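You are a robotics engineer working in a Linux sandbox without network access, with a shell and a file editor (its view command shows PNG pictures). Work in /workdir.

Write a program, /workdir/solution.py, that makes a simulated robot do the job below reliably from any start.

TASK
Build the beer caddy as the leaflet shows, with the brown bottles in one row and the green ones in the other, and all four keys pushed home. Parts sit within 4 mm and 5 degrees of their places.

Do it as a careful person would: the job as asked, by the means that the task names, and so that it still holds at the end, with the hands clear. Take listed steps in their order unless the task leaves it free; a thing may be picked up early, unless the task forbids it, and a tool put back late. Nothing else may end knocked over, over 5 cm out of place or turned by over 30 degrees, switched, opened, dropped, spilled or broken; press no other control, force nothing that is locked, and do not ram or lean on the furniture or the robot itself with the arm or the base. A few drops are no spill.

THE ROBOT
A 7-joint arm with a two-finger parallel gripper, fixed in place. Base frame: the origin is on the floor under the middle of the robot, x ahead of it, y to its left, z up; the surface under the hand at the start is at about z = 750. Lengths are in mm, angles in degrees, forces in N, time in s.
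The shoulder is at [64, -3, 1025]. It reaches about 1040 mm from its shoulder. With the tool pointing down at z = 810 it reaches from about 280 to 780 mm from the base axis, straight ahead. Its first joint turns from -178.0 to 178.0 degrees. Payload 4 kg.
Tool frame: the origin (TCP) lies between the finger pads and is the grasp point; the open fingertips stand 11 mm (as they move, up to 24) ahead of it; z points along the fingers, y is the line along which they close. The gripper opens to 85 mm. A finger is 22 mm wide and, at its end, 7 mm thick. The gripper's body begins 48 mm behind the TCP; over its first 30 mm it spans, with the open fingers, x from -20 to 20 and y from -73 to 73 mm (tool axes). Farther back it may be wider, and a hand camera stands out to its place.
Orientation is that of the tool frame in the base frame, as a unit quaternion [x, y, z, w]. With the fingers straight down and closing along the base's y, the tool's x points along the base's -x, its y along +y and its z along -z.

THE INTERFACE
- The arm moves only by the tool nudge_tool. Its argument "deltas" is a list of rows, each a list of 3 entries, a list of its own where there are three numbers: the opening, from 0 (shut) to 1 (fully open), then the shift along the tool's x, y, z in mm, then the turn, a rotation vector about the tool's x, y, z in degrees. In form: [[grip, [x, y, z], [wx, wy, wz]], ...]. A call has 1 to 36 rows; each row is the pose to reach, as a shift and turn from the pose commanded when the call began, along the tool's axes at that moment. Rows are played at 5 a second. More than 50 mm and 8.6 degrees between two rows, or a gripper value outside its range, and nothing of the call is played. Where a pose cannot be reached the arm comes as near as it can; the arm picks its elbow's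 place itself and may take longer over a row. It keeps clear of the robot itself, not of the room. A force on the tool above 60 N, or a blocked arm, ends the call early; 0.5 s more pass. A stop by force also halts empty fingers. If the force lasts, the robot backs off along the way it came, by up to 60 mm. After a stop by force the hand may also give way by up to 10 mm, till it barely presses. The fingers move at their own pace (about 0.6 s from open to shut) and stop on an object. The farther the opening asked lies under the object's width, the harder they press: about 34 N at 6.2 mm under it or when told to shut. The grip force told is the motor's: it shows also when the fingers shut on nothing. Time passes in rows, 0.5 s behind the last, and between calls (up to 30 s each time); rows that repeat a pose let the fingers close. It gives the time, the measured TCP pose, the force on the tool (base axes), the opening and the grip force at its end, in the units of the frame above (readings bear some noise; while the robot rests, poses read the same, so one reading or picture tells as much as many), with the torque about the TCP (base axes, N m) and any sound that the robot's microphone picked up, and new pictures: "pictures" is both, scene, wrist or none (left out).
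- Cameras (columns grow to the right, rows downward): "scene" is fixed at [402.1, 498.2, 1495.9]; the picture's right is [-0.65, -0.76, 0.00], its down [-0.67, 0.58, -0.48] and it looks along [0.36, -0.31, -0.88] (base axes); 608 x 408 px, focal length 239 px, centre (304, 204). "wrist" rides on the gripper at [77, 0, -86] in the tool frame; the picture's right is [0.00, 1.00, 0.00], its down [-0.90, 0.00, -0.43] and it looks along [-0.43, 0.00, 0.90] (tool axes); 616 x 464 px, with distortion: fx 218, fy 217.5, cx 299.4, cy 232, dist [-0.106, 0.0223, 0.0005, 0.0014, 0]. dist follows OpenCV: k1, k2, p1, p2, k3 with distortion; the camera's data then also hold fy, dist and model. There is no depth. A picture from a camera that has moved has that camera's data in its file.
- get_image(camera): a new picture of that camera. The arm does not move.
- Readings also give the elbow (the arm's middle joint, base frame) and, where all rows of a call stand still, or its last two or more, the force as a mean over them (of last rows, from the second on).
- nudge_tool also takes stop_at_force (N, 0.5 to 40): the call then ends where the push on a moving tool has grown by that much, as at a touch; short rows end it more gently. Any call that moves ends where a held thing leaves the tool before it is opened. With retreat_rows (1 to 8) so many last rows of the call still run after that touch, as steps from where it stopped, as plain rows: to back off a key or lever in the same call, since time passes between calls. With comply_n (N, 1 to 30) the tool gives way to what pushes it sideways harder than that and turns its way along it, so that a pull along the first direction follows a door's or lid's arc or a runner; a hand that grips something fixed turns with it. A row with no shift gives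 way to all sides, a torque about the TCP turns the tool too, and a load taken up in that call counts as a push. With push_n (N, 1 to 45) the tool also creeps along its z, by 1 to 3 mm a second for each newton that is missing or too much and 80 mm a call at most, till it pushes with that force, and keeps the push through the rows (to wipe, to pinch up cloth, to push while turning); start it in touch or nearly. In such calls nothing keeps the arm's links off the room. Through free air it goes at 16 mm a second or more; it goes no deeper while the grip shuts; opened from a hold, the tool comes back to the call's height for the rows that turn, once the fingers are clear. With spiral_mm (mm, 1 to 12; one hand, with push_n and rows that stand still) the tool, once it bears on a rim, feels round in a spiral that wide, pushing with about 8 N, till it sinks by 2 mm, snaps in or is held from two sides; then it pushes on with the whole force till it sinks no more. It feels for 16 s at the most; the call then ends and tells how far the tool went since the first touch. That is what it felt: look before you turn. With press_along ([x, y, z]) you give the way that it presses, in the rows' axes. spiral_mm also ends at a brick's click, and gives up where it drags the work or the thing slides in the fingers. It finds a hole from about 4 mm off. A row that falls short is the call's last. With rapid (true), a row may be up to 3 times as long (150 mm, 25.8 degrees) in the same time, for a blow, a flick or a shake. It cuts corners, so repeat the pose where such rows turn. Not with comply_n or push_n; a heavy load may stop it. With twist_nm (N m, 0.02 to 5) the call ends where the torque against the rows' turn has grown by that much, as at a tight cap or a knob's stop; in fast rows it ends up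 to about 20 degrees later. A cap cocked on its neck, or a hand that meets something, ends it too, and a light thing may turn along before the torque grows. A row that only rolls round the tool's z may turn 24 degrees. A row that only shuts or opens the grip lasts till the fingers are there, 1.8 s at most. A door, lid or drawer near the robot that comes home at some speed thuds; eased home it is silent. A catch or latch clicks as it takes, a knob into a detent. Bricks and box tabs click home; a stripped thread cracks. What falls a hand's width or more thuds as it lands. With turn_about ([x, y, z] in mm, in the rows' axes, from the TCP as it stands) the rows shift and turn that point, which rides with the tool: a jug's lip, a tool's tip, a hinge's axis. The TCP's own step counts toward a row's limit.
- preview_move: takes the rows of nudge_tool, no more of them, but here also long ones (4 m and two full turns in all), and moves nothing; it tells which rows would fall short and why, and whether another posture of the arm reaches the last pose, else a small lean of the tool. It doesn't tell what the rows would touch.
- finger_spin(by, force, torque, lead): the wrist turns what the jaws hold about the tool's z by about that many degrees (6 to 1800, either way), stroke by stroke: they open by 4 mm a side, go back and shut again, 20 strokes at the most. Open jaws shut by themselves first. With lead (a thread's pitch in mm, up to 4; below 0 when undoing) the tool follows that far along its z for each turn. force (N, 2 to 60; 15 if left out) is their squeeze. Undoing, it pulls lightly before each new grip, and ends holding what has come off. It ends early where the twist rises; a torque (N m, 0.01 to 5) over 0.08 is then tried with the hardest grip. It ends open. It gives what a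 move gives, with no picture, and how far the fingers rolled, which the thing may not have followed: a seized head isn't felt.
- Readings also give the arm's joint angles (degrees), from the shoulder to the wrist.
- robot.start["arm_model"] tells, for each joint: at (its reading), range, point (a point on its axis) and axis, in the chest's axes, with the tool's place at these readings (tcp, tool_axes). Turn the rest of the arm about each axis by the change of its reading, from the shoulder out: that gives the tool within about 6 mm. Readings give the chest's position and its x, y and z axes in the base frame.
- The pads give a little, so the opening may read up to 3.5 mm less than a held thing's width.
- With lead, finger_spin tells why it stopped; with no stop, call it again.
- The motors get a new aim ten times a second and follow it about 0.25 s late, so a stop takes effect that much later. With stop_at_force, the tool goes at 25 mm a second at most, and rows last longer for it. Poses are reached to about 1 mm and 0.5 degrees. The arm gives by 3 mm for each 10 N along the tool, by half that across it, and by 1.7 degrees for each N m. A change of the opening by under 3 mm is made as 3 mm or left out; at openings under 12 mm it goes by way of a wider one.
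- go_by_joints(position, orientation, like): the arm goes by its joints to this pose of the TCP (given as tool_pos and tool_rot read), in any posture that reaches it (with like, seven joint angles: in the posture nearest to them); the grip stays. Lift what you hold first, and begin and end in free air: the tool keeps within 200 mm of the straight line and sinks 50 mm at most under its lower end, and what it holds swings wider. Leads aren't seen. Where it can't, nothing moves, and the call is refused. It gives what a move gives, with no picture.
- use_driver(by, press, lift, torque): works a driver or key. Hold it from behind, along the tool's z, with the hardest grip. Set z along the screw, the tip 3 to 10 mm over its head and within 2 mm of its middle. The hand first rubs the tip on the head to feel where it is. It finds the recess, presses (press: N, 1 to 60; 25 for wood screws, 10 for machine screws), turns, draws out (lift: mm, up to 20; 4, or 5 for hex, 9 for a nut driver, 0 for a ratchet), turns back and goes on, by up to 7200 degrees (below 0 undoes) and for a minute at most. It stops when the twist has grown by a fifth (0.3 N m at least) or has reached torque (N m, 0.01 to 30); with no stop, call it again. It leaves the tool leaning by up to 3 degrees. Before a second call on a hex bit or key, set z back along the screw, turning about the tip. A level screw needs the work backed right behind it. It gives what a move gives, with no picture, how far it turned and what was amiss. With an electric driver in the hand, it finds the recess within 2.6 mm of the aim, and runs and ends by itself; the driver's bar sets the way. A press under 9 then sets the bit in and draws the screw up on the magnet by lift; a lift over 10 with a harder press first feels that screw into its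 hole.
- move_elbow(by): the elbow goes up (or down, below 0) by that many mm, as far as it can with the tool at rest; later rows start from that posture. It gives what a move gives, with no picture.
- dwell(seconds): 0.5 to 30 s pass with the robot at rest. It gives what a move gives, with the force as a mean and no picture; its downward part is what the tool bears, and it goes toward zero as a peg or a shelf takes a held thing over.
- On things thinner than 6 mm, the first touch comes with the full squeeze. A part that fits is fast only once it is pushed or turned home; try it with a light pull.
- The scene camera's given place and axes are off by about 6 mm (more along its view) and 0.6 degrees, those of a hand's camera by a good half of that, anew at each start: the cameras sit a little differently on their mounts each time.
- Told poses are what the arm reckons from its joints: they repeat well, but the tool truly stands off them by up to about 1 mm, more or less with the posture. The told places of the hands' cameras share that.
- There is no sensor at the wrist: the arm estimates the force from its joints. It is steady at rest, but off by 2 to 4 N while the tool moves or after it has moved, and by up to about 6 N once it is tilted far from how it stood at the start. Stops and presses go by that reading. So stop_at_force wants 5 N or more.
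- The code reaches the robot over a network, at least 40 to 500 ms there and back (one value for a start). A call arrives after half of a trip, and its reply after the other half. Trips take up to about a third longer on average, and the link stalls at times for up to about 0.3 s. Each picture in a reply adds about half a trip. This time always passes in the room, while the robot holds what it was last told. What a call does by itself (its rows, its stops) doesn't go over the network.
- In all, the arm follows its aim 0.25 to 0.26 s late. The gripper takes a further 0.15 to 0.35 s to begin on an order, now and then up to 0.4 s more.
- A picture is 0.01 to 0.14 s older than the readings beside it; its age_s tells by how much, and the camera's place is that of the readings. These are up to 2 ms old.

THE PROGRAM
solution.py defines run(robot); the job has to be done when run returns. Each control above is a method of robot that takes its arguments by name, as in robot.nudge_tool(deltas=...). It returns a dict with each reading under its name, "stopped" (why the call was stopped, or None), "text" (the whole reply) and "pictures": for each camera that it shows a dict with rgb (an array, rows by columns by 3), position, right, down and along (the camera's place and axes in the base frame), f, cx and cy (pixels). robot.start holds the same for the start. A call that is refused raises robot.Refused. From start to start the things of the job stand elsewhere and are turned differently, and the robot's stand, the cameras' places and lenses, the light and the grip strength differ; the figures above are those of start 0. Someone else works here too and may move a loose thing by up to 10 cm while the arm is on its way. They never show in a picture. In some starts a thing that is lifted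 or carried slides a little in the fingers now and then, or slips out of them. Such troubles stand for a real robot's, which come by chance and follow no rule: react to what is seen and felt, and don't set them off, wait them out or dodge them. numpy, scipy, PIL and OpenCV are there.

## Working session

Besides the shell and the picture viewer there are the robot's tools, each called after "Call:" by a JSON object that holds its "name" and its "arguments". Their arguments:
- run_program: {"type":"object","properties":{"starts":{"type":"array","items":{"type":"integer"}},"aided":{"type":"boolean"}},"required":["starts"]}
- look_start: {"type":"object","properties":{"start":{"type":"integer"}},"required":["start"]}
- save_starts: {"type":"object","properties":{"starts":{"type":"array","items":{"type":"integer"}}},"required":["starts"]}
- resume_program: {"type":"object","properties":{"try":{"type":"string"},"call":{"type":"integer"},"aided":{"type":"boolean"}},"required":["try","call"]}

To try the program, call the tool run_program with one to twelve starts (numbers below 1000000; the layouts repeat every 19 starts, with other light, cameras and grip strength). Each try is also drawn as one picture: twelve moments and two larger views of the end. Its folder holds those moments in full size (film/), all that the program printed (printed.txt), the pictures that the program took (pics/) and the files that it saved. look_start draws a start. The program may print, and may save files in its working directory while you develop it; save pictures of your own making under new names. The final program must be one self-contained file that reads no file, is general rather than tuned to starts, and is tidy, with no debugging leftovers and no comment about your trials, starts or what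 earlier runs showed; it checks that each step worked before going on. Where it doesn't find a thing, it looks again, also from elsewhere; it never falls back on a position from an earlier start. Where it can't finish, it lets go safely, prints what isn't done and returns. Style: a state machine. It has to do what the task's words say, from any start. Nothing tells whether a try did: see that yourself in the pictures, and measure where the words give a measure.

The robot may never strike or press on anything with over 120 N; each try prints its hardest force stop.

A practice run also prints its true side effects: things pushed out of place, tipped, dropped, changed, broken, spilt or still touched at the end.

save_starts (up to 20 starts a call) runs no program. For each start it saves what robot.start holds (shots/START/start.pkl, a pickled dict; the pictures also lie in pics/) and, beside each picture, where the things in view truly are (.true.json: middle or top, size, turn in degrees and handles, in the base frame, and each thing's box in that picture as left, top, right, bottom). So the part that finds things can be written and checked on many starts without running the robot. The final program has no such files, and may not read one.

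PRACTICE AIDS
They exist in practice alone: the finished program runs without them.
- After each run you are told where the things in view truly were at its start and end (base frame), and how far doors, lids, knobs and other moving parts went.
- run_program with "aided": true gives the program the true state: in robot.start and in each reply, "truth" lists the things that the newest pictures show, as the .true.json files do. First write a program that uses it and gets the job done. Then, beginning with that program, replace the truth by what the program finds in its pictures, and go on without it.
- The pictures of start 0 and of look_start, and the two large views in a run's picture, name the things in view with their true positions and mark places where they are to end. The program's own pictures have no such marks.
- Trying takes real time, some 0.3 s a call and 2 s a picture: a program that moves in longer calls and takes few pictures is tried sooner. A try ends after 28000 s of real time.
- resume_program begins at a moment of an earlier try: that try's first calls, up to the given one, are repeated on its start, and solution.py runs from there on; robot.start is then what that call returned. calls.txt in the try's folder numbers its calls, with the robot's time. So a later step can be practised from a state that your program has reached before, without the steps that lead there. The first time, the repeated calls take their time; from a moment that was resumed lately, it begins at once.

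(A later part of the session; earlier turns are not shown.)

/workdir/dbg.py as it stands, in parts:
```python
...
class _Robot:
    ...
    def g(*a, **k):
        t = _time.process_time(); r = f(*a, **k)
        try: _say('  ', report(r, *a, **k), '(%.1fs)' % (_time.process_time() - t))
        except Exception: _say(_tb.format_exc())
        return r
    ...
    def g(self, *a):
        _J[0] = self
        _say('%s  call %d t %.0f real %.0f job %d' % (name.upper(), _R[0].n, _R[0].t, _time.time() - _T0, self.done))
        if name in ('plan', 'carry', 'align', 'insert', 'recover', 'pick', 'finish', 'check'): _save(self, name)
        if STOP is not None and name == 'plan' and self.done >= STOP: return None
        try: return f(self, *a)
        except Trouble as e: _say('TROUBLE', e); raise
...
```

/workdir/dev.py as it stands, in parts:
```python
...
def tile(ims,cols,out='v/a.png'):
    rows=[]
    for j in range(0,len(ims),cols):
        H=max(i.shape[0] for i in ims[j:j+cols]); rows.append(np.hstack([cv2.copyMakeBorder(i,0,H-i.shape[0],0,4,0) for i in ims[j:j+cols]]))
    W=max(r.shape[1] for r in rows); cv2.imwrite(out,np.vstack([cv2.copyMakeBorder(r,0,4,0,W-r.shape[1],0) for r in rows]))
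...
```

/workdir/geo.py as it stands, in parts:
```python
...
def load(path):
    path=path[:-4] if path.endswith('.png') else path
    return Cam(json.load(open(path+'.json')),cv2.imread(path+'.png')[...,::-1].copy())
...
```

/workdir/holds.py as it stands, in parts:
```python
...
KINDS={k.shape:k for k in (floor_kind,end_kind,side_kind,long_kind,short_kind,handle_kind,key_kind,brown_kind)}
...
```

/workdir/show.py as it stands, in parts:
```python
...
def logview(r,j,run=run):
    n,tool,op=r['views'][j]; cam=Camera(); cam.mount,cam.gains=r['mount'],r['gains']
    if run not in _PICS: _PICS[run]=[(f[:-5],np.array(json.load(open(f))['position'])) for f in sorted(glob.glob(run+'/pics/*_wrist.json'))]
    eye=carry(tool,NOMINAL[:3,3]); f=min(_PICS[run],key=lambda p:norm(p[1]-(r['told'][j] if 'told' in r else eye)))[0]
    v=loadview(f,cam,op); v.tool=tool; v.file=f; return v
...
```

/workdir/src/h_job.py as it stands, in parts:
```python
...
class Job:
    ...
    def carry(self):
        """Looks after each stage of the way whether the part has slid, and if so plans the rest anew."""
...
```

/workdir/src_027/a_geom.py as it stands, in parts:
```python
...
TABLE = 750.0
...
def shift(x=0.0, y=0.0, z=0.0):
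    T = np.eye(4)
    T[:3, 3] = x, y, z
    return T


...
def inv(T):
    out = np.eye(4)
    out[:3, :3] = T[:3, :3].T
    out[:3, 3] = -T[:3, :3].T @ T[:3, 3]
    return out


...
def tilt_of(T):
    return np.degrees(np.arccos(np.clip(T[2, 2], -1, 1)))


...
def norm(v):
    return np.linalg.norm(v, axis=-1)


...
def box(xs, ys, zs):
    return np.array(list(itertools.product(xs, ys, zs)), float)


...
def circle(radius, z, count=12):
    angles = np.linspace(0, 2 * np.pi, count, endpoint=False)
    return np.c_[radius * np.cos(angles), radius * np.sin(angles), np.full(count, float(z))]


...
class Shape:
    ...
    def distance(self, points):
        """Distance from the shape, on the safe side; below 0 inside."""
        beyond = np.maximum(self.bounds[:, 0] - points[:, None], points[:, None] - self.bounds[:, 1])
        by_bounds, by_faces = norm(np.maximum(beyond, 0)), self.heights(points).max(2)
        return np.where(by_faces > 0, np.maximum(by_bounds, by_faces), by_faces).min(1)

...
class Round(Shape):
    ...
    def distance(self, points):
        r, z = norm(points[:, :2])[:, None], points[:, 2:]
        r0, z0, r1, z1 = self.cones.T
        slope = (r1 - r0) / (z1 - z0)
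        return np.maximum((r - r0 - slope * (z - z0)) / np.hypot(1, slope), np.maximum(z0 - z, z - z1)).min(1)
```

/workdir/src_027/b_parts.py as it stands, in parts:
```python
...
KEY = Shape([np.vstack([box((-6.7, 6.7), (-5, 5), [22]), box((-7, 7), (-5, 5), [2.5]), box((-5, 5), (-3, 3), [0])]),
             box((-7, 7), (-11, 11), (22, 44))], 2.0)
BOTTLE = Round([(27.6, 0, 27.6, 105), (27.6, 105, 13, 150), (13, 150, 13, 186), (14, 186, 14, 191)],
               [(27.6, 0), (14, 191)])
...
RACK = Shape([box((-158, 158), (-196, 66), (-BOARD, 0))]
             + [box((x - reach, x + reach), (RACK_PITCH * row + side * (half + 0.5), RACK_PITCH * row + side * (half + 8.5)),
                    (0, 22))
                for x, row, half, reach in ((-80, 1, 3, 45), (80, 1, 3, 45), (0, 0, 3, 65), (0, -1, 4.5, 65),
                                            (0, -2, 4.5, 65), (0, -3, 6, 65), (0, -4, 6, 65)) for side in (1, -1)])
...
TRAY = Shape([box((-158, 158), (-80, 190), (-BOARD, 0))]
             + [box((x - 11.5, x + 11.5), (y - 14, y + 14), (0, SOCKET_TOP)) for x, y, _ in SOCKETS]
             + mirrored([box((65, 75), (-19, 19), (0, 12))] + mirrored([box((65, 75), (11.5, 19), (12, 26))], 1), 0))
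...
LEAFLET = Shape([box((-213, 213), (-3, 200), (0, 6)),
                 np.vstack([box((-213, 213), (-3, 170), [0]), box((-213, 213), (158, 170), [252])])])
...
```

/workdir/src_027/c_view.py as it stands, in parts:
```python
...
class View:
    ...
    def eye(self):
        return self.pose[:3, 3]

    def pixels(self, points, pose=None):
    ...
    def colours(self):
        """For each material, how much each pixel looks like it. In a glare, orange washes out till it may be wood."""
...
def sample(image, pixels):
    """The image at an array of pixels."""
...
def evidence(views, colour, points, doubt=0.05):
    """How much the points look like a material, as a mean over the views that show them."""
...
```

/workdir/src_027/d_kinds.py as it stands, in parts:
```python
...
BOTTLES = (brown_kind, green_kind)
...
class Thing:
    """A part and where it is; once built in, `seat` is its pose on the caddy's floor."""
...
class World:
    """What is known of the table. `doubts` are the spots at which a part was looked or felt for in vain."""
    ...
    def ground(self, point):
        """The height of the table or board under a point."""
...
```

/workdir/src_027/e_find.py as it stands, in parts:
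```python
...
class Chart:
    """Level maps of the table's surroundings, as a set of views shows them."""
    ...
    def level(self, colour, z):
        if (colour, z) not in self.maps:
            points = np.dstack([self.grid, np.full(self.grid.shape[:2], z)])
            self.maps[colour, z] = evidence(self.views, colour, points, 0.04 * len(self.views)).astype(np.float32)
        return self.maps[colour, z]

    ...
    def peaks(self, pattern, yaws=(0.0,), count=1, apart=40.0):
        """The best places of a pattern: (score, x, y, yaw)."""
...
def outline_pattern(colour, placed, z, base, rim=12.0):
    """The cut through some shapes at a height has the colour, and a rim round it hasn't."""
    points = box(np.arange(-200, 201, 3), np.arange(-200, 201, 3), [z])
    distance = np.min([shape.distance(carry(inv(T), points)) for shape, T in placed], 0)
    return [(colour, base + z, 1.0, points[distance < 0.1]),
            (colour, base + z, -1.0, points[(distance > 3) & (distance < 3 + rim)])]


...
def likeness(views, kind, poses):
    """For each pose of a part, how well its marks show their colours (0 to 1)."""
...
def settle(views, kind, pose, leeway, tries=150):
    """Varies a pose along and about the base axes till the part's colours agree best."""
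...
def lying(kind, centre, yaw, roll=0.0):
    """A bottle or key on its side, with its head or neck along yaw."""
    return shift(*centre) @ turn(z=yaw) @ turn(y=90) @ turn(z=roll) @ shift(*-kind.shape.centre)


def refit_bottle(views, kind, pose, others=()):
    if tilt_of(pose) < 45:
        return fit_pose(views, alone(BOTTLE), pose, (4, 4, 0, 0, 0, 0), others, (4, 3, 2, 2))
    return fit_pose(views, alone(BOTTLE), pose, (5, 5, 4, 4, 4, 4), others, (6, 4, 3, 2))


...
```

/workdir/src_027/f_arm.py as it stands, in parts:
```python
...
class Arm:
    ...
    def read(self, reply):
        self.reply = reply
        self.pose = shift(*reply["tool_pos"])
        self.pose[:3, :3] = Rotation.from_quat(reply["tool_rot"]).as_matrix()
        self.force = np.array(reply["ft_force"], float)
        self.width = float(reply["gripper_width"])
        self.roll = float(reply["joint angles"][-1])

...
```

```bash
cd /workdir && cat t47.py holds.py st.py; cat mkd.sh rs.sh d.sh t.sh; ls; ls tries 2>/dev/null | tail -30
```

```text
# stock regression: rerun take_stock on logged surveys, compare with what was found then
exec(open('holds.py').read())
for run in sorted(glob.glob('/workdir/runs/%s'%sys.argv[1]))[int(sys.argv[2])::int(sys.argv[3])]:
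    L=pickle.load(open(run+'/log.pkl','rb')); done=0
    for i,r in enumerate(L):
        if r['name']!='stock' or (done and 'all' not in sys.argv): continue
        done+=1; vs=[logview(r,j,run) for j in range(len(r['views']))]
        for v in vs: v.camera=vs[0].camera
        th=[(globals()[n],T) for n,T in r['things']]; w=World(); g=lambda s:next((T for sh,T in th if sh is s),None)
        w.rack,w.tray,w.leaflet=g(RACK),g(TRAY),g(LEAFLET)
        w.things=[Thing(KINDS[s],T) for s,T in th if s in KINDS and s not in (KEY,BOTTLE)]; w.floor=w.things[0]; w.floor.seat=np.eye(4)
        t=time.time(); ch=Chart(vs); take_stock(ch,w); old=[(s,T) for s,T in th if s in (KEY,BOTTLE)]; out=[]
        for x in w.small():
            s,T=min([o for o in old if o[0] is x.shape],key=lambda o:norm(carry(o[1],o[0].centre)-x.middle)); d=norm(carry(T,s.centre)-x.middle)
            if d>1.5 or abs(tilt_of(T)-tilt_of(x.pose))>5: out.append('%s %s d %.1f tilt %d/%d'%(x.kind.name,x.middle.round(),d,tilt_of(x.pose),tilt_of(T)))
        R,Ty=find_rack(ch),find_tray(ch)
        print(run[-11:],i,len(w.small()),len(old),out,'rack',None if R is None else unscrew(inv(R)@w.rack)[[0,1,5]].round(1),'tray',None if Ty is None else unscrew(inv(Ty)@w.tray)[[0,1,5]].round(1),'%.0fs'%(time.time()-t),flush=True)
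import sys; _a=sys.argv; sys.argv=['x','017.1']; exec(open('show.py').read().split("if __name__")[0]); sys.argv=_a
import re,time
KINDS={k.shape:k for k in (floor_kind,end_kind,side_kind,long_kind,short_kind,handle_kind,key_kind,brown_kind)}
def records(pattern,name='hold'):
    for run in sorted(glob.glob('/workdir/runs/'+pattern)):
        if not os.path.exists(run+'/log.pkl'): continue
        L=pickle.load(open(run+'/log.pkl','rb')); txt=open(run+'/detail.txt').read()
        for i,r in enumerate(L):
            if r['name']!=name or 'told' not in r: continue
            m=re.search(r'\[%d\] %s pic.*?T-est \[(.*?)\] yaw \S+ tilt (\d+)/(\S+)'%(i,name),txt)
            if not m: continue
            th=[(globals()[n],T) for n,T in r['things']]
            x=re.search(r'\[%d\] hold pic \d+ xzp \[(.*?)\]'%i,txt); r['xzp']=np.array(x.group(1).split(),float) if x else None
            yield '%s.%s[%d]'%(run.split('/')[-1][:3],run.split('start')[-1],i),r['things'][0][0],r,run,th,np.array(m.group(1).split(),float),float(m.group(2))
# offline: exec(open('st.py').read()); job=state('017.0','441_plan')
exec(open('/workdir/holds.py').read())
os.makedirs('/tmp/w',exist_ok=True); os.chdir('/tmp/w'); exec(open('/workdir/dbg.py').read().split('class _Robot')[0]+'class _Robot: pass\n'); os.chdir('/workdir')
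def state(run,name):
    job=_U(open('/workdir/runs/%s/st/%s.pkl'%(run.replace('.','_start'),name),'rb')).load()[0]
    for k,v in World().__dict__.items(): job.world.__dict__.setdefault(k,v)
    return job
#!/bin/bash
# mkd.sh [STOP job] [resume pickle] -> dev solution.py
cd /workdir; ./mk.sh dbg.py
[ -n "$1" ] && echo "STOP = $1" >> solution.py
[ -n "$2" ] && echo "RESUME = '$(base64 -w0 $2)'" >> solution.py
true
#!/bin/bash
# rs.sh RUN[.start] CALL_STATE STOP : build for resume
cd /workdir; r=${1/./_start}; [[ $1 == *.* ]] || r="$1_*"; ./mkd.sh ${3:-None} $(ls runs/$r/st/$2*.pkl | head -1)
#!/bin/bash
# d.sh RUN [fromcall] [tocall] [v]: compact view of detail.txt
python3 - "$@" <<'P'
import sys,glob,re
f=glob.glob('/workdir/runs/%s/detail.txt'%(sys.argv[1].replace('.','_start') if '.' in sys.argv[1] else sys.argv[1]+'_*'))[0]; a=[x for x in sys.argv[2:] if x.isdigit()]
lo=int(a[0]) if a else 0; hi=int(a[1]) if len(a)>1 else 10**9; v='v' in sys.argv; n=0; pend=''
for l in open(f):
    m=re.match(r'\s+#(\d+)|[A-Z_]+  call (\d+)',l)
    if m: n=int(m.group(1) or m.group(2))
    if not lo<=n<=hi: continue
    l=re.sub(r' +',' ',l.rstrip()).replace('[ ','[').replace(' ]',']'); l=re.sub(r' \(\d\.\ds\)','',l)
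    if l.startswith(' #') and 'STOP' not in l:
        if not v: continue
        if 'q' not in sys.argv: l=l.split(' q [')[0]
    m=re.match(r'([A-Z_]+) call (\d+) t (\d+) real (\d+) job (\d+)',l)
    if m: pend+=('%s@%s(j%s) '%(m.group(1),m.group(2),m.group(5)) if m.group(1)=='PLAN' else '%s@%s '%(m.group(1).lower(),m.group(2))); continue
    print((pend+l)[:260]); pend=''
print(pend)
P
#!/bin/bash
# t.sh RUN : only the troubles of each start of a run
cd /workdir; for d in $(ls -d runs/$1_* | sort -V); do s=${d##*start}; echo "== $1.$s $(tail -1 $d/printed.txt | cut -c1-200)"; ./d.sh $1.$s 2>/dev/null | awk '/PLAN@/{match($0,/PLAN@[0-9]+\(j[0-9]+\)/); j=substr($0,RSTART,RLENGTH); p=$0; sub(/.*plan /,"",p); shown=0} /TROUBLE|UNEXPECTED|STOP|Traceback/{if(!shown){print j, substr(p,1,75); shown=1}; print "     " substr($0,1,150)}' | head -${2:-25} ; done
cal.pkl
colours.pkl
d.sh
dbg.py
dev.py
e1.py
e2.py
e3.py
e4.py
e5.py
ed.py
geo.py
hl.py
holds.py
hs.pkl
hs.py
keycols.pkl
lib0.py
mk.sh
mkd.sh
mkhs.py
mont.py
mount0.npy
pics
rs.sh
runs
shots
show.py
sl1.py
sl2.py
slides.pkl
solution.py
sq.py
sq2.py
src
src_025
src_026
src_027
st.py
start0
sv
t.sh
t1.py
t10.py
t11.py
t12.py
t13.py
t14.py
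t15.py
t16.py
t17.py
t18.py
t19.py
t2.py
t20.py
t21.py
t22.py
t23.py
t24.py
t25.py
t26.py
t27.py
t28.py
t29.py
t3.py
t30.py
t31.py
t32.py
t33.py
t34.py
t35.py
t36.py
t37.py
t38.py
t39.py
t4.py
t40.py
t41.pkl
t41.py
t42.py
t43.py
t44.py
t45.py
t46.py
t47.py
t48.py
t5.py
t6.py
t7.py
t8.py
t9.py
up.py
v
worlds.pkl
xp.py
```

```bash
cd /workdir && cat show.py dev.py
```

```text
exec(open('/workdir/dev.py').read())
# show.py RUN idx[:view] ... [s=scale] [c=cols] [raw] [full]
run=glob.glob('/workdir/runs/%s'%(sys.argv[1].replace('.','_start') if '.' in sys.argv[1] else sys.argv[1]+'_*'))[0]; L=pickle.load(open(run+'/log.pkl','rb')); opt=dict(a.split('=') for a in sys.argv[2:] if '=' in a); ims=[]
_PICS={}
def logview(r,j,run=run):
    n,tool,op=r['views'][j]; cam=Camera(); cam.mount,cam.gains=r['mount'],r['gains']
    if run not in _PICS: _PICS[run]=[(f[:-5],np.array(json.load(open(f))['position'])) for f in sorted(glob.glob(run+'/pics/*_wrist.json'))]
    eye=carry(tool,NOMINAL[:3,3]); f=min(_PICS[run],key=lambda p:norm(p[1]-(r['told'][j] if 'told' in r else eye)))[0]
    v=loadview(f,cam,op); v.tool=tool; v.file=f; return v
if __name__=='__main__':
  for a in [a for a in sys.argv[2:] if a[0].isdigit()]:
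    r=L[int(a.split(':')[0])]; th=[(globals()[n],T) for n,T in r['things'] if n not in('PEDESTAL','LEAFLET')]
    for j in ([int(a.split(':')[1])] if ':' in a else range(len(r['views']))):
        v=logview(r,j); crop=(0,0,616,464)
        if 'full' not in sys.argv:
            P=v.pixels(carry(th[0][1],th[0][0].corners)); pad=int(opt.get('pad',25)); lo=np.clip(P.min(0)-pad,0,(600,450)); hi=np.clip(P.max(0)+pad,16,(616,464)); crop=(*lo,*hi)
        if 'crop' in opt: crop=eval(opt['crop'])
        if 'raw' in sys.argv or 'both' in sys.argv: ims.append(overlay(v,[],s=int(opt.get('s',2)),crop=crop))
        if 'raw' not in sys.argv: ims.append(overlay(v,th,s=int(opt.get('s',2)),crop=crop))
  tile(ims,int(opt.get('c',3)))
import glob,json,pickle,os,sys
exec(''.join(open(f).read() for f in sorted(glob.glob('/workdir/src/*.py'))))
NOMINAL=shift(77,0,-86); NOMINAL[:3,:3]=np.array([[0,1,0],[-0.9027,0,-0.4303],[-0.4303,0,0.9027]]).T
def loadview(path,mount,opening=85.):
    d=json.load(open(path+'.json')); d['rgb']=cv2.imread(path+'.png')[...,::-1]
    if not isinstance(mount,Camera): c=Camera(); c.mount=mount; mount=c
    v=View(d,mount,None,opening); v.tool=v.told@inv(NOMINAL)
    return v
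def overlay(v,things,s=3,crop=None,others=(),pad=25):
    im=cv2.resize(v.rgb[...,::-1].astype('u1'),None,fx=s,fy=s,interpolation=cv2.INTER_CUBIC); al=[]
    for sh,T in things:
        P=carry(T,sh.edges(carry(inv(T),v.eye))[0]); ok=v.sees(P,list(things)+list(others))
        for u in v.pixels(P[ok]):
            c=((u+.5)*s-.5); al.append(c); cv2.circle(im,(int(c[0]*16),int(c[1]*16)),12,(255,0,255),-1,cv2.LINE_AA,4)
    if crop is None and al:
        al=np.array(al); l,t=np.maximum(al.min(0)-pad*s,0).astype(int); r,b=(al.max(0)+pad*s).astype(int); return im[t:b,l:r]
    if crop is None: return im
    l,t,r,b=[int(c*s) for c in crop]; return im[t:b,l:r]
def tile(ims,cols,out='v/a.png'):
    rows=[]
    for j in range(0,len(ims),cols):
        H=max(i.shape[0] for i in ims[j:j+cols]); rows.append(np.hstack([cv2.copyMakeBorder(i,0,H-i.shape[0],0,4,0) for i in ims[j:j+cols]]))
    W=max(r.shape[1] for r in rows); cv2.imwrite(out,np.vstack([cv2.copyMakeBorder(r,0,4,0,W-r.shape[1],0) for r in rows]))
def rectv(v,T,xr,yr,s=4,grid=10,lab=20,axes=(0,1),gamma=1):
    xs=np.arange(xr[0],xr[1],1/s); ys=np.arange(yr[1],yr[0],-1/s); X,Y=np.meshgrid(xs,ys)
    P=T[:3,3]+X[...,None]*T[:3,axes[0]]+Y[...,None]*T[:3,axes[1]]; u=v.pixels(P).astype('f4')
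    im=cv2.remap(v.rgb[...,::-1].astype('u1'),u[...,0],u[...,1],cv2.INTER_CUBIC); im=(255*(im/255.)**gamma).astype('u1')
    if grid:
        ov=im.copy()
        for g in range(int(np.ceil(xr[0]/grid))*grid,int(xr[1])+1,grid): a=int(round((g-xr[0])*s)); cv2.line(ov,(a,0),(a,len(ys)),(255,255,0),1)
        for g in range(int(np.ceil(yr[0]/grid))*grid,int(yr[1])+1,grid): a=int(round((yr[1]-g)*s)); cv2.line(ov,(0,a),(len(xs),a),(255,255,0),1)
        im=cv2.addWeighted(im,.7,ov,.3,0)
        for g in range(int(np.ceil(xr[0]/lab))*lab,int(xr[1])+1,lab): cv2.putText(im,str(g),(int((g-xr[0])*s)+1,12),0,.42,(255,0,255),1)
        for g in range(int(np.ceil(yr[0]/lab))*lab,int(yr[1])+1,lab): cv2.putText(im,str(g),(1,int((yr[1]-g)*s)-1),0,.42,(255,0,255),1)
    return im
def edge_report(views,shape,T,others=(),reach=2.5,minn=6):
    """per straight edge: least-squares 3D offset of the picture edges"""
    groups={}
    for v in views:
        pts,ways=shape.edges(carry(inv(T),v.eye)); P=carry(T,pts); ok=v.sees(P,[(shape,T)]+list(others))
        if not ok.any(): continue
        tgt,ac,con=find_edges(v,P[ok],ways[ok]@T[:3,:3].T,reach)
        at=v.pixels(P[ok]); r=np.sum((tgt-at)*ac,1)
        J=np.array([np.sum((v.pixels(P[ok]+.1*T[:3,k])-at)*ac,1)/.1 for k in range(3)]).T
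        for p,w,ri,j,c in zip(pts[ok],ways[ok],r,J,con):
            if c<8: continue
            w=w*np.sign(w[np.argmax(np.abs(w))]); key=tuple(np.round(np.r_[w,p-w*(p@w)],1)+0.); groups.setdefault(key,[]).append(np.r_[j,ri])
    for k,g in sorted(groups.items()):
        g=np.array(g)
        if len(g)<minn: continue
        w=np.ones(len(g))
        for _ in range(6):
            A=(g[:,:3].T*w)@g[:,:3]+np.eye(3)*.05; d=np.linalg.solve(A,g[:,:3].T@(w*g[:,3])); e=g[:,3]-g[:,:3]@d; w=1/(1+(e/.4)**2)
        sd=np.sqrt(np.diag(np.linalg.inv(A)))*.4
        print('dir',*[float(x) for x in k[:3]],'at',*[float(x) for x in k[3:]],'n',len(g),'off',' '.join('%5.2f'%x if s<.5 else '    -' for x,s in zip(d,sd)),'med %.2f'%np.median(np.abs(e)))
np.set_printoptions(precision=2,suppress=True,linewidth=160)
def survey_paths(k): return [f[:-4] for f in sorted(glob.glob(f'/workdir/sv/{k}/*_wrist.png'))][1:]
def truth(k):
    out={}
    for f in glob.glob(f'/workdir/shots/{k}/pics/*.true.json'):
        for t in json.load(open(f))['things']:
            if not any(np.allclose(t['centre'],u['centre']) for u in out.get(t['name'],[])): out.setdefault(t['name'],[]).append(t)
    return out
def cal_views(k):
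    c=pickle.load(open('/workdir/cal.pkl','rb'))[k]
    cam=Camera(); cam.mount=c['mount']; vs=[loadview(p,cam) for p in survey_paths(k)]; balance(vs)
    return c,vs
def gridded(im,xr,yr,s,grid=20):
    ov=im.copy(); H,W=im.shape[:2]
    for g in range(int(np.ceil(xr[0]/grid))*grid,int(xr[1])+1,grid): a=int(round((g-xr[0])*s)); cv2.line(ov,(a,0),(a,H),(255,255,0),1)
    for g in range(int(np.ceil(yr[0]/grid))*grid,int(yr[1])+1,grid): a=int(round((yr[1]-g)*s)); cv2.line(ov,(0,a),(W,a),(255,255,0),1)
    im=cv2.addWeighted(im,.8,ov,.2,0)
    for g in range(int(np.ceil(xr[0]/grid/2))*grid*2,int(xr[1])+1,grid*2): cv2.putText(im,str(g),(int((g-xr[0])*s)+1,12),0,.42,(255,0,255),1)
    for g in range(int(np.ceil(yr[0]/grid/2))*grid*2,int(yr[1])+1,grid*2): cv2.putText(im,str(g),(1,int((yr[1]-g)*s)-1),0,.42,(255,0,255),1)
    return im
def load_world(k):
    o=pickle.load(open('/workdir/worlds.pkl','rb'))[k]; w=World(); w.rack,w.tray,w.leaflet=o['rack'],o['tray'],o['leaflet']
    w.floor=Thing(floor_kind,o['F']); w.floor.seat=np.eye(4)
    w.things=[w.floor,Thing(handle_kind,w.tray@HANDLE_REST)]+[Thing(kd,w.rack@T) for kd,T in RACK_SLOTS]+[Thing(kd,T) for kd,n in ((brown_kind,'B'),(green_kind,'G'),(key_kind,'K')) for T in o[n]]
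    w.table=find_table(Chart(cal_views(k)[1])); return w
```

```bash
cd /workdir && export OMP_NUM_THREADS=1 OPENBLAS_NUM_THREADS=1 && cat > t49.py <<'E'
# debug find_bottles on a logged stock record: t49.py RUN idx kind
exec(open('holds.py').read())
def stock(runname,i):
    run='/workdir/runs/'+runname.replace('.','_start'); r=pickle.load(open(run+'/log.pkl','rb'))[i]
    vs=[logview(r,j,run) for j in range(len(r['views']))]
    for v in vs: v.camera=vs[0].camera
    th=[(globals()[n],T) for n,T in r['things']]; w=World(); g=lambda s:next((T for sh,T in th if sh is s),None)
    w.rack,w.tray,w.leaflet=g(RACK),g(TRAY),g(LEAFLET)
    w.things=[Thing(KINDS[s],T) for s,T in th if s in KINDS and s not in (KEY,BOTTLE)]; w.floor=w.things[0]; w.floor.seat=np.eye(4)
    return vs,w,th
if __name__=='__main__' and 't49' in sys.argv[0]:
    vs,w,th=stock(sys.argv[1],int(sys.argv[2])); ch=Chart(vs); kind=brown_kind; glass='amber'
    on_its_side = outline_pattern(glass, [(BOTTLE, lying(kind, (0, 0, 0), 0))], 0, TABLE + 30)
    for s, x, y, yaw in ch.peaks(on_its_side, np.arange(0, 360, 10), 5, 70):
        l,p=settle(vs, kind, lying(kind, (x, y, w.ground((x, y, 0)) + 27.6), yaw), (3, 3, 3, 3, 3, 3))
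        fit=refit_bottle(vs,kind,p)
        print('%.2f'%s,x,y,yaw,'settled %.2f'%l,carry(p,BOTTLE.centre),'fit',carry(fit.pose,BOTTLE.centre),'like %.2f share %.2f n %d'%(likeness(vs,kind,fit.pose)[0],fit.share,fit.count))
    im=(ch.level('amber',TABLE+30)*255).astype('u1'); cv2.imwrite('v/a.png',cv2.resize(im,None,fx=2,fy=2))
E
python3 t49.py 027.40 5; python3 t49.py 027.40 126
```

```text
0.31 763.0 297.0 0 settled 0.33 [763.31 300.16 776.1 ] fit [763.49 297.11 776.4 ] like 0.29 share 0.66 n 452
0.28 367.0 222.0 260 settled 0.52 [371.46 233.77 786.01] fit [371.17 234.48 786.48] like 0.51 share 0.31 n 256
0.25 376.0 297.0 80 settled 0.41 [375.9  286.26 779.04] fit [377.24 288.   776.84] like 0.42 share 0.27 n 221
0.23 478.0 303.0 90 settled 0.40 [476.21 299.61 779.87] fit [478.65 294.28 776.97] like 0.38 share 0.23 n 205
0.22 490.0 234.0 280 settled 0.45 [487.79 244.86 785.18] fit [490.46 245.25 783.68] like 0.45 share 0.23 n 206
0.31 763.0 294.0 350 settled 0.34 [764.92 299.13 775.84] fit [761.82 296.93 777.62] like 0.30 share 0.69 n 448
0.21 433.0 -60.0 350 settled 0.33 [427.51 -60.54 772.8 ] fit [423.99 -58.71 775.4 ] like 0.32 share 0.24 n 200
0.19 691.0 297.0 180 settled 0.24 [685.98 305.45 773.57] fit [677.98 304.35 777.38] like 0.21 share 0.40 n 252
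0.18 403.0 6.0 100 settled 0.30 [400.79   6.47 786.19] fit [403.01   7.35 785.42] like 0.29 share 0.26 n 205
0.17 499.0 -84.0 280 settled 0.26 [495.64 -86.88 778.98] fit [494.74 -86.35 783.34] like 0.25 share 0.26 n 220
```

```bash
cd /workdir && export OMP_NUM_THREADS=1 OPENBLAS_NUM_THREADS=1 && cat > t50.py <<'E'
exec(open('t49.py').read())
vs,w,th=stock('027.40',5); P=lying(brown_kind,(763,297,777),-5); ims=[]
for v in vs:
    px=v.pixels(carry(P,BOTTLE.corners)); lo=np.clip(px.min(0)-15,0,(600,450)).astype(int); hi=np.clip(px.max(0)+15,16,(616,464)).astype(int)
    a=v.rgb[lo[1]:hi[1],lo[0]:hi[0],::-1].astype('u1'); b=np.dstack([v.colours['amber'][lo[1]:hi[1],lo[0]:hi[0]]]*3)
    ims.append(cv2.resize(np.hstack([a,b]),None,fx=2.5,fy=2.5))
    print(sample(v.rgb,v.pixels(carry(P,[[0,0,20],[0,0,95],[0,0,130],[0,0,160]]))).round().tolist())
tile(ims,3); print(vs[0].camera.gains)
E
python3 t50.py
```

```text
[[133.0, 113.0, 71.0], [74.0, 99.0, 80.0], [111.0, 144.0, 127.0], [255.0, 243.0, 183.0]]
[[35.0, 22.0, 10.0], [83.0, 74.0, 65.0], [83.0, 104.0, 93.0], [80.0, 105.0, 93.0]]
[[107.0, 84.0, 74.0], [139.0, 146.0, 148.0], [214.0, 222.0, 225.0], [229.0, 236.0, 239.0]]
[[51.0, 51.0, 46.0], [159.0, 166.0, 169.0], [162.0, 136.0, 125.0], [172.0, 147.0, 137.0]]
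[[142.0, 119.0, 108.0], [139.0, 112.0, 99.0], [120.0, 84.0, 70.0], [128.0, 96.0, 82.0]]
[[98.0, 85.0, 79.0], [99.0, 85.0, 77.0], [83.0, 65.0, 56.0], [99.0, 87.0, 79.0]]
[[106.0, 92.0, 84.0], [101.0, 84.0, 74.0], [90.0, 71.0, 62.0], [105.0, 90.0, 82.0]]
[[89.0, 77.0, 69.0], [100.0, 86.0, 77.0], [105.0, 94.0, 87.0], [91.0, 80.0, 73.0]]
[1.02 1.   0.95]
```

View /workdir/v/a.png

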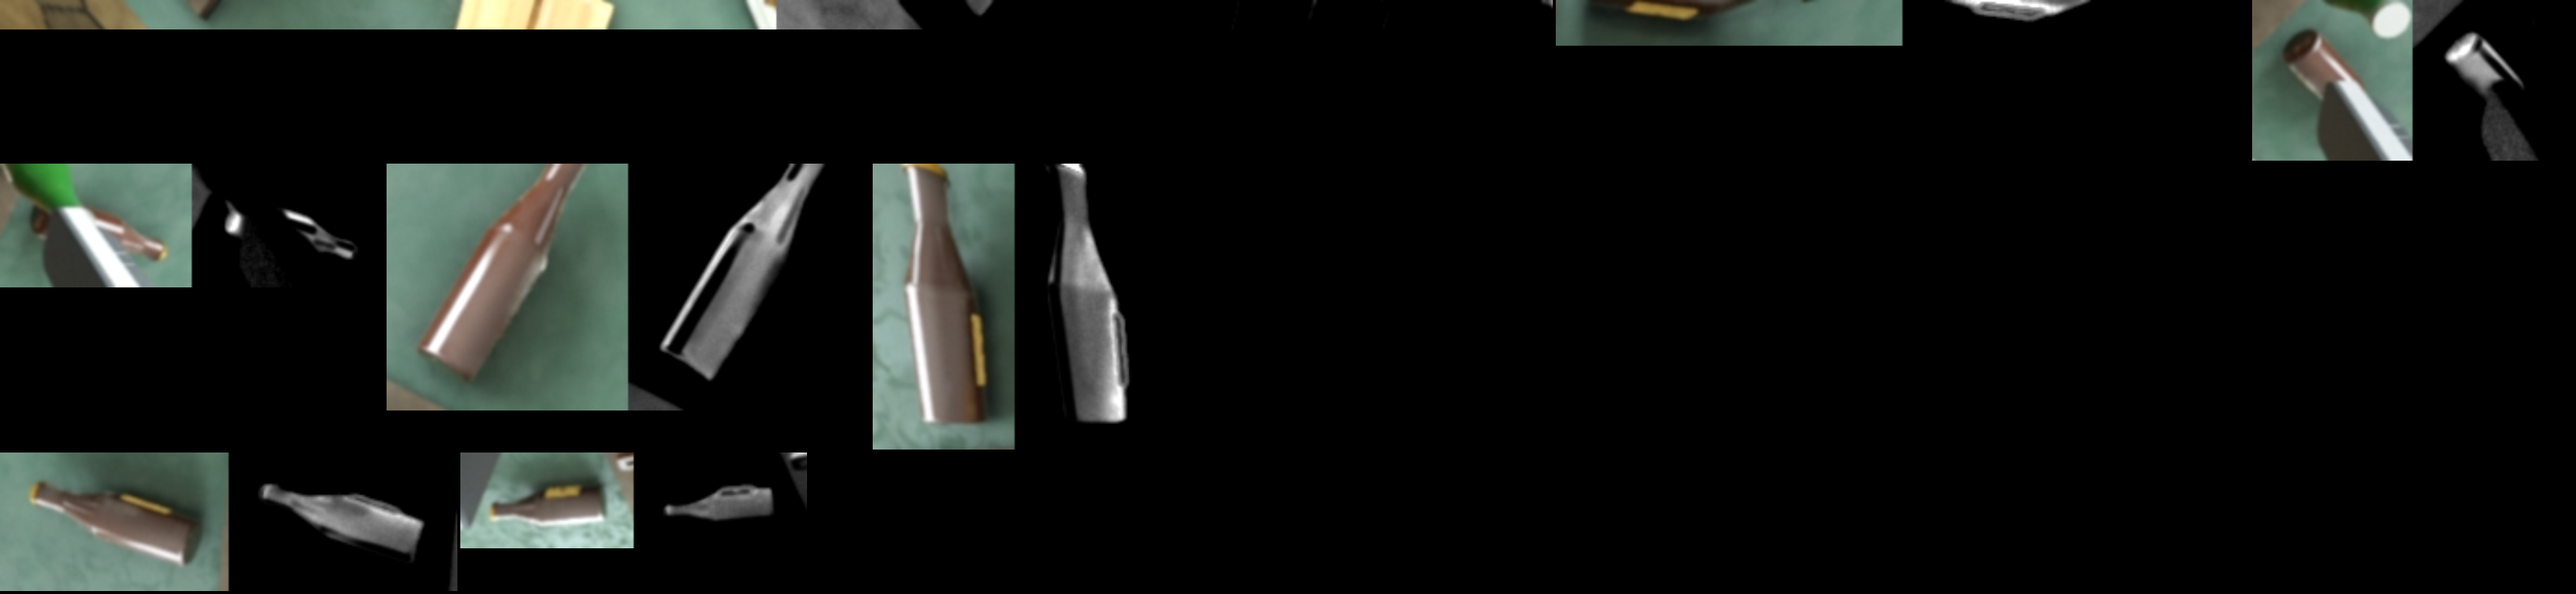

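```bash
cd /workdir && export OMP_NUM_THREADS=1 OPENBLAS_NUM_THREADS=1 && ls runs | tail -40 | tr '\n' ' '; cat > t51.py <<'E'
exec(open('t49.py').read())
out=[]
for run in sorted(glob.glob('/workdir/runs/02[67]_*'))[int(sys.argv[1])::2]:
    L=pickle.load(open(run+'/log.pkl','rb')); name=run.split('/')[-1].replace('_start','.')
    for i in [i for i,r in enumerate(L) if r['name']=='stock'][:2]:
        vs,w,th=stock(name,i); chart=Chart(vs); old=[T for s,T in th if s is BOTTLE]
        if name=='027.40' and i==5: old.append(lying(brown_kind,(763,297,777),-5))
        for kind in BOTTLES:
            (glass, _), (cap, _) = kind.marks; starts=[]
            standing = [(cap, TABLE + 195, 1.0, circle(7, 0)), (cap, TABLE + 195, -0.7, circle(24, 0)),(glass, TABLE + 150, 0.7, circle(6, 0)), (glass, TABLE + 70, 0.7, circle(15, 0))]
            for _, x, y, _ in chart.peaks(standing, count=6): starts.append(settle(vs, kind, shift(x, y, w.ground((x, y, 0))), (4, 4, 0, 0, 0, 0), tries=60)[1])
            on_its_side = outline_pattern(glass, [(BOTTLE, lying(kind, (0, 0, 0), 0))], 0, TABLE + 30)
            for _, x, y, yaw in chart.peaks(on_its_side, np.arange(0, 360, 10), 3, 70): starts.append(settle(vs, kind, lying(kind, (x, y, w.ground((x, y, 0)) + 27.6), yaw), (3, 3, 3, 3, 3, 3))[1])
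            for s in starts:
                fit=refit_bottle(vs,kind,s); axis=box([0],[0],np.arange(20,181,10))
                true=any(norm(carry(T,axis)-carry(fit.pose,axis)).max()<6 for T in old)
                free=all(sh.distance(carry(inv(T)@fit.pose,axis)).min()>4 for sh,T in th)
                other=BOTTLES[kind is brown_kind]
                out.append((name,i,kind.name[:5],tilt_of(fit.pose)>45,likeness(vs,kind,fit.pose)[0],likeness(vs,other,fit.pose)[0],evidence(vs,'table',carry(fit.pose,kind.marks[0][1])).mean(),fit.share,fit.count,true,free))
pickle.dump(out,open('t51_%s.pkl'%sys.argv[1],'wb'))
E
(python3 t51.py 0 & python3 t51.py 1; wait); python3 - <<'E'
import pickle,numpy as np
o=pickle.load(open('/workdir/t51_0.pkl','rb'))+pickle.load(open('/workdir/t51_1.pkl','rb'))
T=[r for r in o if r[9] and r[4]>r[5]]; F=[r for r in o if not r[9] and r[10]]; X=[r for r in o if r[9] and r[4]<=r[5]]
f=lambda r:'%s[%d] %s ly%d like %.2f other %.2f tab %.2f sh %.2f n %d'%r[:9]
sc=lambda r:r[4]*min(r[7],r[8]/250)
print(len(T),len(F)); print('weak true'); [print(f(r),'%.2f'%sc(r)) for r in sorted(T,key=sc)[:12]]
print('low share true'); [print(f(r),'%.2f'%sc(r)) for r in sorted(T,key=lambda r:r[7])[:6]]
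print('strong false'); [print(f(r),'%.2f'%sc(r)) for r in sorted(F,key=sc)[-8:]]
print('high share false'); [print(f(r),'%.2f'%sc(r)) for r in sorted(F,key=lambda r:r[7])[-6:]]
print('wrong kind'); [print(f(r),'%.2f'%sc(r)) for r in sorted(X,key=sc)[-6:]]
E
```

```text
021_start25 022_start25 023_start25 024_start21 025_start19 025_start21 025_start22 025_start24 025_start25 025_start26 025_start27 025_start30 025_start31 025_start32 025_start33 025_start34 026_start19 026_start20 026_start21 026_start22 026_start23 026_start26 026_start28 026_start29 026_start30 026_start31 026_start33 026_start35 027_start19 027_start22 027_start30 027_start31 027_start33 027_start35 027_start36 027_start37 027_start38 027_start39 027_start40 027_start41 187 129
weak true
027.40[5] brown ly1 like 0.29 other 0.12 tab 0.00 sh 0.66 n 452 0.19
026.19[4] green ly0 like 0.53 other 0.06 tab 0.04 sh 0.53 n 274 0.28
026.21[4] brown ly1 like 0.42 other 0.09 tab 0.00 sh 0.70 n 480 0.29
027.22[4] green ly0 like 0.53 other 0.06 tab 0.03 sh 0.60 n 350 0.32
026.19[108] green ly0 like 0.53 other 0.07 tab 0.04 sh 0.61 n 307 0.32
026.22[4] green ly0 like 0.54 other 0.07 tab 0.03 sh 0.59 n 352 0.32
026.19[4] green ly0 like 0.50 other 0.05 tab 0.03 sh 0.65 n 359 0.33
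027.41[4] green ly0 like 0.47 other 0.07 tab 0.06 sh 0.70 n 391 0.33
027.37[4] green ly0 like 0.49 other 0.07 tab 0.05 sh 0.68 n 346 0.33
027.38[4] green ly0 like 0.45 other 0.09 tab 0.05 sh 0.74 n 404 0.33
026.31[4] green ly0 like 0.56 other 0.08 tab 0.05 sh 0.59 n 366 0.33
026.19[108] green ly0 like 0.51 other 0.04 tab 0.04 sh 0.66 n 334 0.34
low share true
027.35[4] brown ly0 like 0.85 other 0.00 tab 0.00 sh 0.53 n 296 0.45
026.19[4] green ly0 like 0.53 other 0.06 tab 0.04 sh 0.53 n 274 0.28
026.35[4] brown ly0 like 0.86 other 0.00 tab 0.00 sh 0.56 n 314 0.48
026.35[4] brown ly0 like 0.95 other 0.00 tab 0.00 sh 0.57 n 407 0.54
027.35[4] brown ly0 like 0.95 other 0.00 tab 0.00 sh 0.59 n 417 0.56
026.31[4] green ly0 like 0.56 other 0.08 tab 0.05 sh 0.59 n 366 0.33
strong false
027.37[4] brown ly1 like 0.63 other 0.03 tab 0.00 sh 0.47 n 100 0.25
027.31[4] brown ly1 like 0.56 other 0.00 tab 0.00 sh 0.46 n 116 0.25
026.29[4] brown ly1 like 0.71 other 0.00 tab 0.00 sh 0.37 n 133 0.26
026.31[58] brown ly0 like 0.68 other 0.00 tab 0.00 sh 0.38 n 221 0.26
027.37[4] brown ly1 like 0.67 other 0.00 tab 0.00 sh 0.41 n 122 0.28
027.37[4] brown ly1 like 0.69 other 0.00 tab 0.00 sh 0.43 n 217 0.29
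027.41[4] brown ly1 like 0.69 other 0.00 tab 0.00 sh 0.42 n 208 0.29
026.29[60] brown ly1 like 0.76 other 0.00 tab 0.00 sh 0.42 n 198 0.32
high share false
027.31[4] brown ly1 like 0.56 other 0.00 tab 0.00 sh 0.46 n 116 0.25
027.22[4] brown ly1 like 0.26 other 0.03 tab 0.00 sh 0.47 n 244 0.12
027.37[4] brown ly1 like 0.63 other 0.03 tab 0.00 sh 0.47 n 100 0.25
027.31[166] brown ly1 like 0.44 other 0.00 tab 0.00 sh 0.48 n 265 0.21
027.41[4] brown ly1 like 0.46 other 0.00 tab 0.00 sh 0.50 n 137 0.23
027.40[117] brown ly1 like 0.30 other 0.14 tab 0.00 sh 0.65 n 417 0.20
wrong kind
```

```bash
cd /workdir && export OMP_NUM_THREADS=1 OPENBLAS_NUM_THREADS=1 && sed -i 's/fit.share,fit.count,true,free))/fit.share,fit.count,true,free,tab.distance(carry(fit.pose,axis)).max(),carry(fit.pose,BOTTLE.centre),evidence(vs,glass,carry(fit.pose,np.vstack([circle(40,z) for z in (20,60,100)]+[circle(28,170)]))).mean()))/; s/chart=Chart(vs);/chart=Chart(vs); tab=find_table(chart);/' t51.py && (python3 t51.py 0 & python3 t51.py 1; wait); cat > t52.py <<'E'
import pickle,numpy as np
o=pickle.load(open('/workdir/t51_0.pkl','rb'))+pickle.load(open('/workdir/t51_1.pkl','rb'))
T=[r for r in o if r[9] and r[4]>r[5]]; F=[r for r in o if not r[9] and r[10] and r[11]<10]
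f=lambda r:'%s[%d] %s ly%d like %.2f other %.2f tab %.2f sh %.2f n %d'%r[:9]+' edge %.0f %s rim %.2f'%(r[11],r[12].round(),r[13])
for sc in (lambda r:r[4]*min(r[7],r[8]/250), lambda r:r[4]**.5*(min(r[7],r[8]/400)-.25)):
  print(len(T),len(F),max(r[11] for r in T)); print('weak true'); [print(f(r),'%.2f'%sc(r)) for r in sorted(T,key=sc)[:5]]
  print('strong false'); [print(f(r),'%.2f'%sc(r)) for r in sorted(F,key=sc)[-6:]]
E
python3 t52.py
```

```text
187 60 -53.309869386184914
weak true
027.40[5] brown ly1 like 0.29 other 0.12 tab 0.00 sh 0.66 n 452 edge -200 [763. 297. 776.] rim 0.16 0.19
026.19[4] green ly0 like 0.53 other 0.06 tab 0.04 sh 0.53 n 274 edge -72 [399. 544. 854.] rim 0.15 0.28
026.21[4] brown ly1 like 0.42 other 0.09 tab 0.00 sh 0.70 n 480 edge -201 [763. 294. 776.] rim 0.20 0.29
027.22[4] green ly0 like 0.53 other 0.06 tab 0.03 sh 0.60 n 350 edge -219 [612. 429. 854.] rim 0.21 0.32
026.19[108] green ly0 like 0.53 other 0.07 tab 0.04 sh 0.61 n 307 edge -73 [398. 544. 854.] rim 0.16 0.32
strong false
026.28[4] brown ly0 like 0.52 other 0.01 tab 0.03 sh 0.26 n 188 edge -194 [469. 350. 854.] rim 0.62 0.13
026.20[5] brown ly0 like 0.64 other 0.01 tab 0.00 sh 0.22 n 160 edge -238 [511. 315. 854.] rim 0.66 0.14
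026.29[4] brown ly0 like 0.65 other 0.00 tab 0.09 sh 0.23 n 66 edge 6 [ 221. -342.  846.] rim 0.70 0.15
026.29[60] brown ly0 like 0.65 other 0.00 tab 0.08 sh 0.27 n 150 edge 7 [ 218. -205.  846.] rim 0.65 0.17
027.31[166] brown ly0 like 0.54 other 0.07 tab 0.06 sh 0.33 n 210 edge -162 [ 486. -162.  846.] rim 0.32 0.18
027.40[117] brown ly1 like 0.30 other 0.14 tab 0.00 sh 0.65 n 417 edge -201 [762. 297. 776.] rim 0.16 0.20
187 60 -53.309869386184914
weak true
026.19[4] green ly0 like 0.53 other 0.06 tab 0.04 sh 0.53 n 274 edge -72 [399. 544. 854.] rim 0.15 0.20
027.40[5] brown ly1 like 0.29 other 0.12 tab 0.00 sh 0.66 n 452 edge -200 [763. 297. 776.] rim 0.16 0.22
027.22[4] green ly0 like 0.53 other 0.06 tab 0.03 sh 0.60 n 350 edge -219 [612. 429. 854.] rim 0.21 0.25
026.22[4] green ly0 like 0.54 other 0.07 tab 0.03 sh 0.59 n 352 edge -217 [612. 429. 854.] rim 0.20 0.25
027.35[4] brown ly0 like 0.85 other 0.00 tab 0.00 sh 0.53 n 296 edge -302 [688. 295. 854.] rim 0.48 0.25
strong false
027.41[4] green ly1 like 0.31 other 0.20 tab 0.11 sh 0.30 n 217 edge -186 [660. 386. 781.] rim 0.23 0.03
027.40[117] brown ly1 like 0.20 other 0.12 tab 0.17 sh 0.33 n 230 edge -285 [680. 304. 775.] rim 0.19 0.04
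027.35[173] brown ly1 like 0.25 other 0.05 tab 0.09 sh 0.36 n 174 edge -199 [ 652. -423.  790.] rim 0.32 0.06
027.31[166] brown ly0 like 0.54 other 0.07 tab 0.06 sh 0.33 n 210 edge -162 [ 486. -162.  846.] rim 0.32 0.06
027.31[166] brown ly1 like 0.19 other 0.08 tab 0.19 sh 0.41 n 213 edge -41 [ 469. -458.  795.] rim 0.22 0.07
027.40[117] brown ly1 like 0.30 other 0.14 tab 0.00 sh 0.65 n 417 edge -201 [762. 297. 776.] rim 0.16 0.22
```

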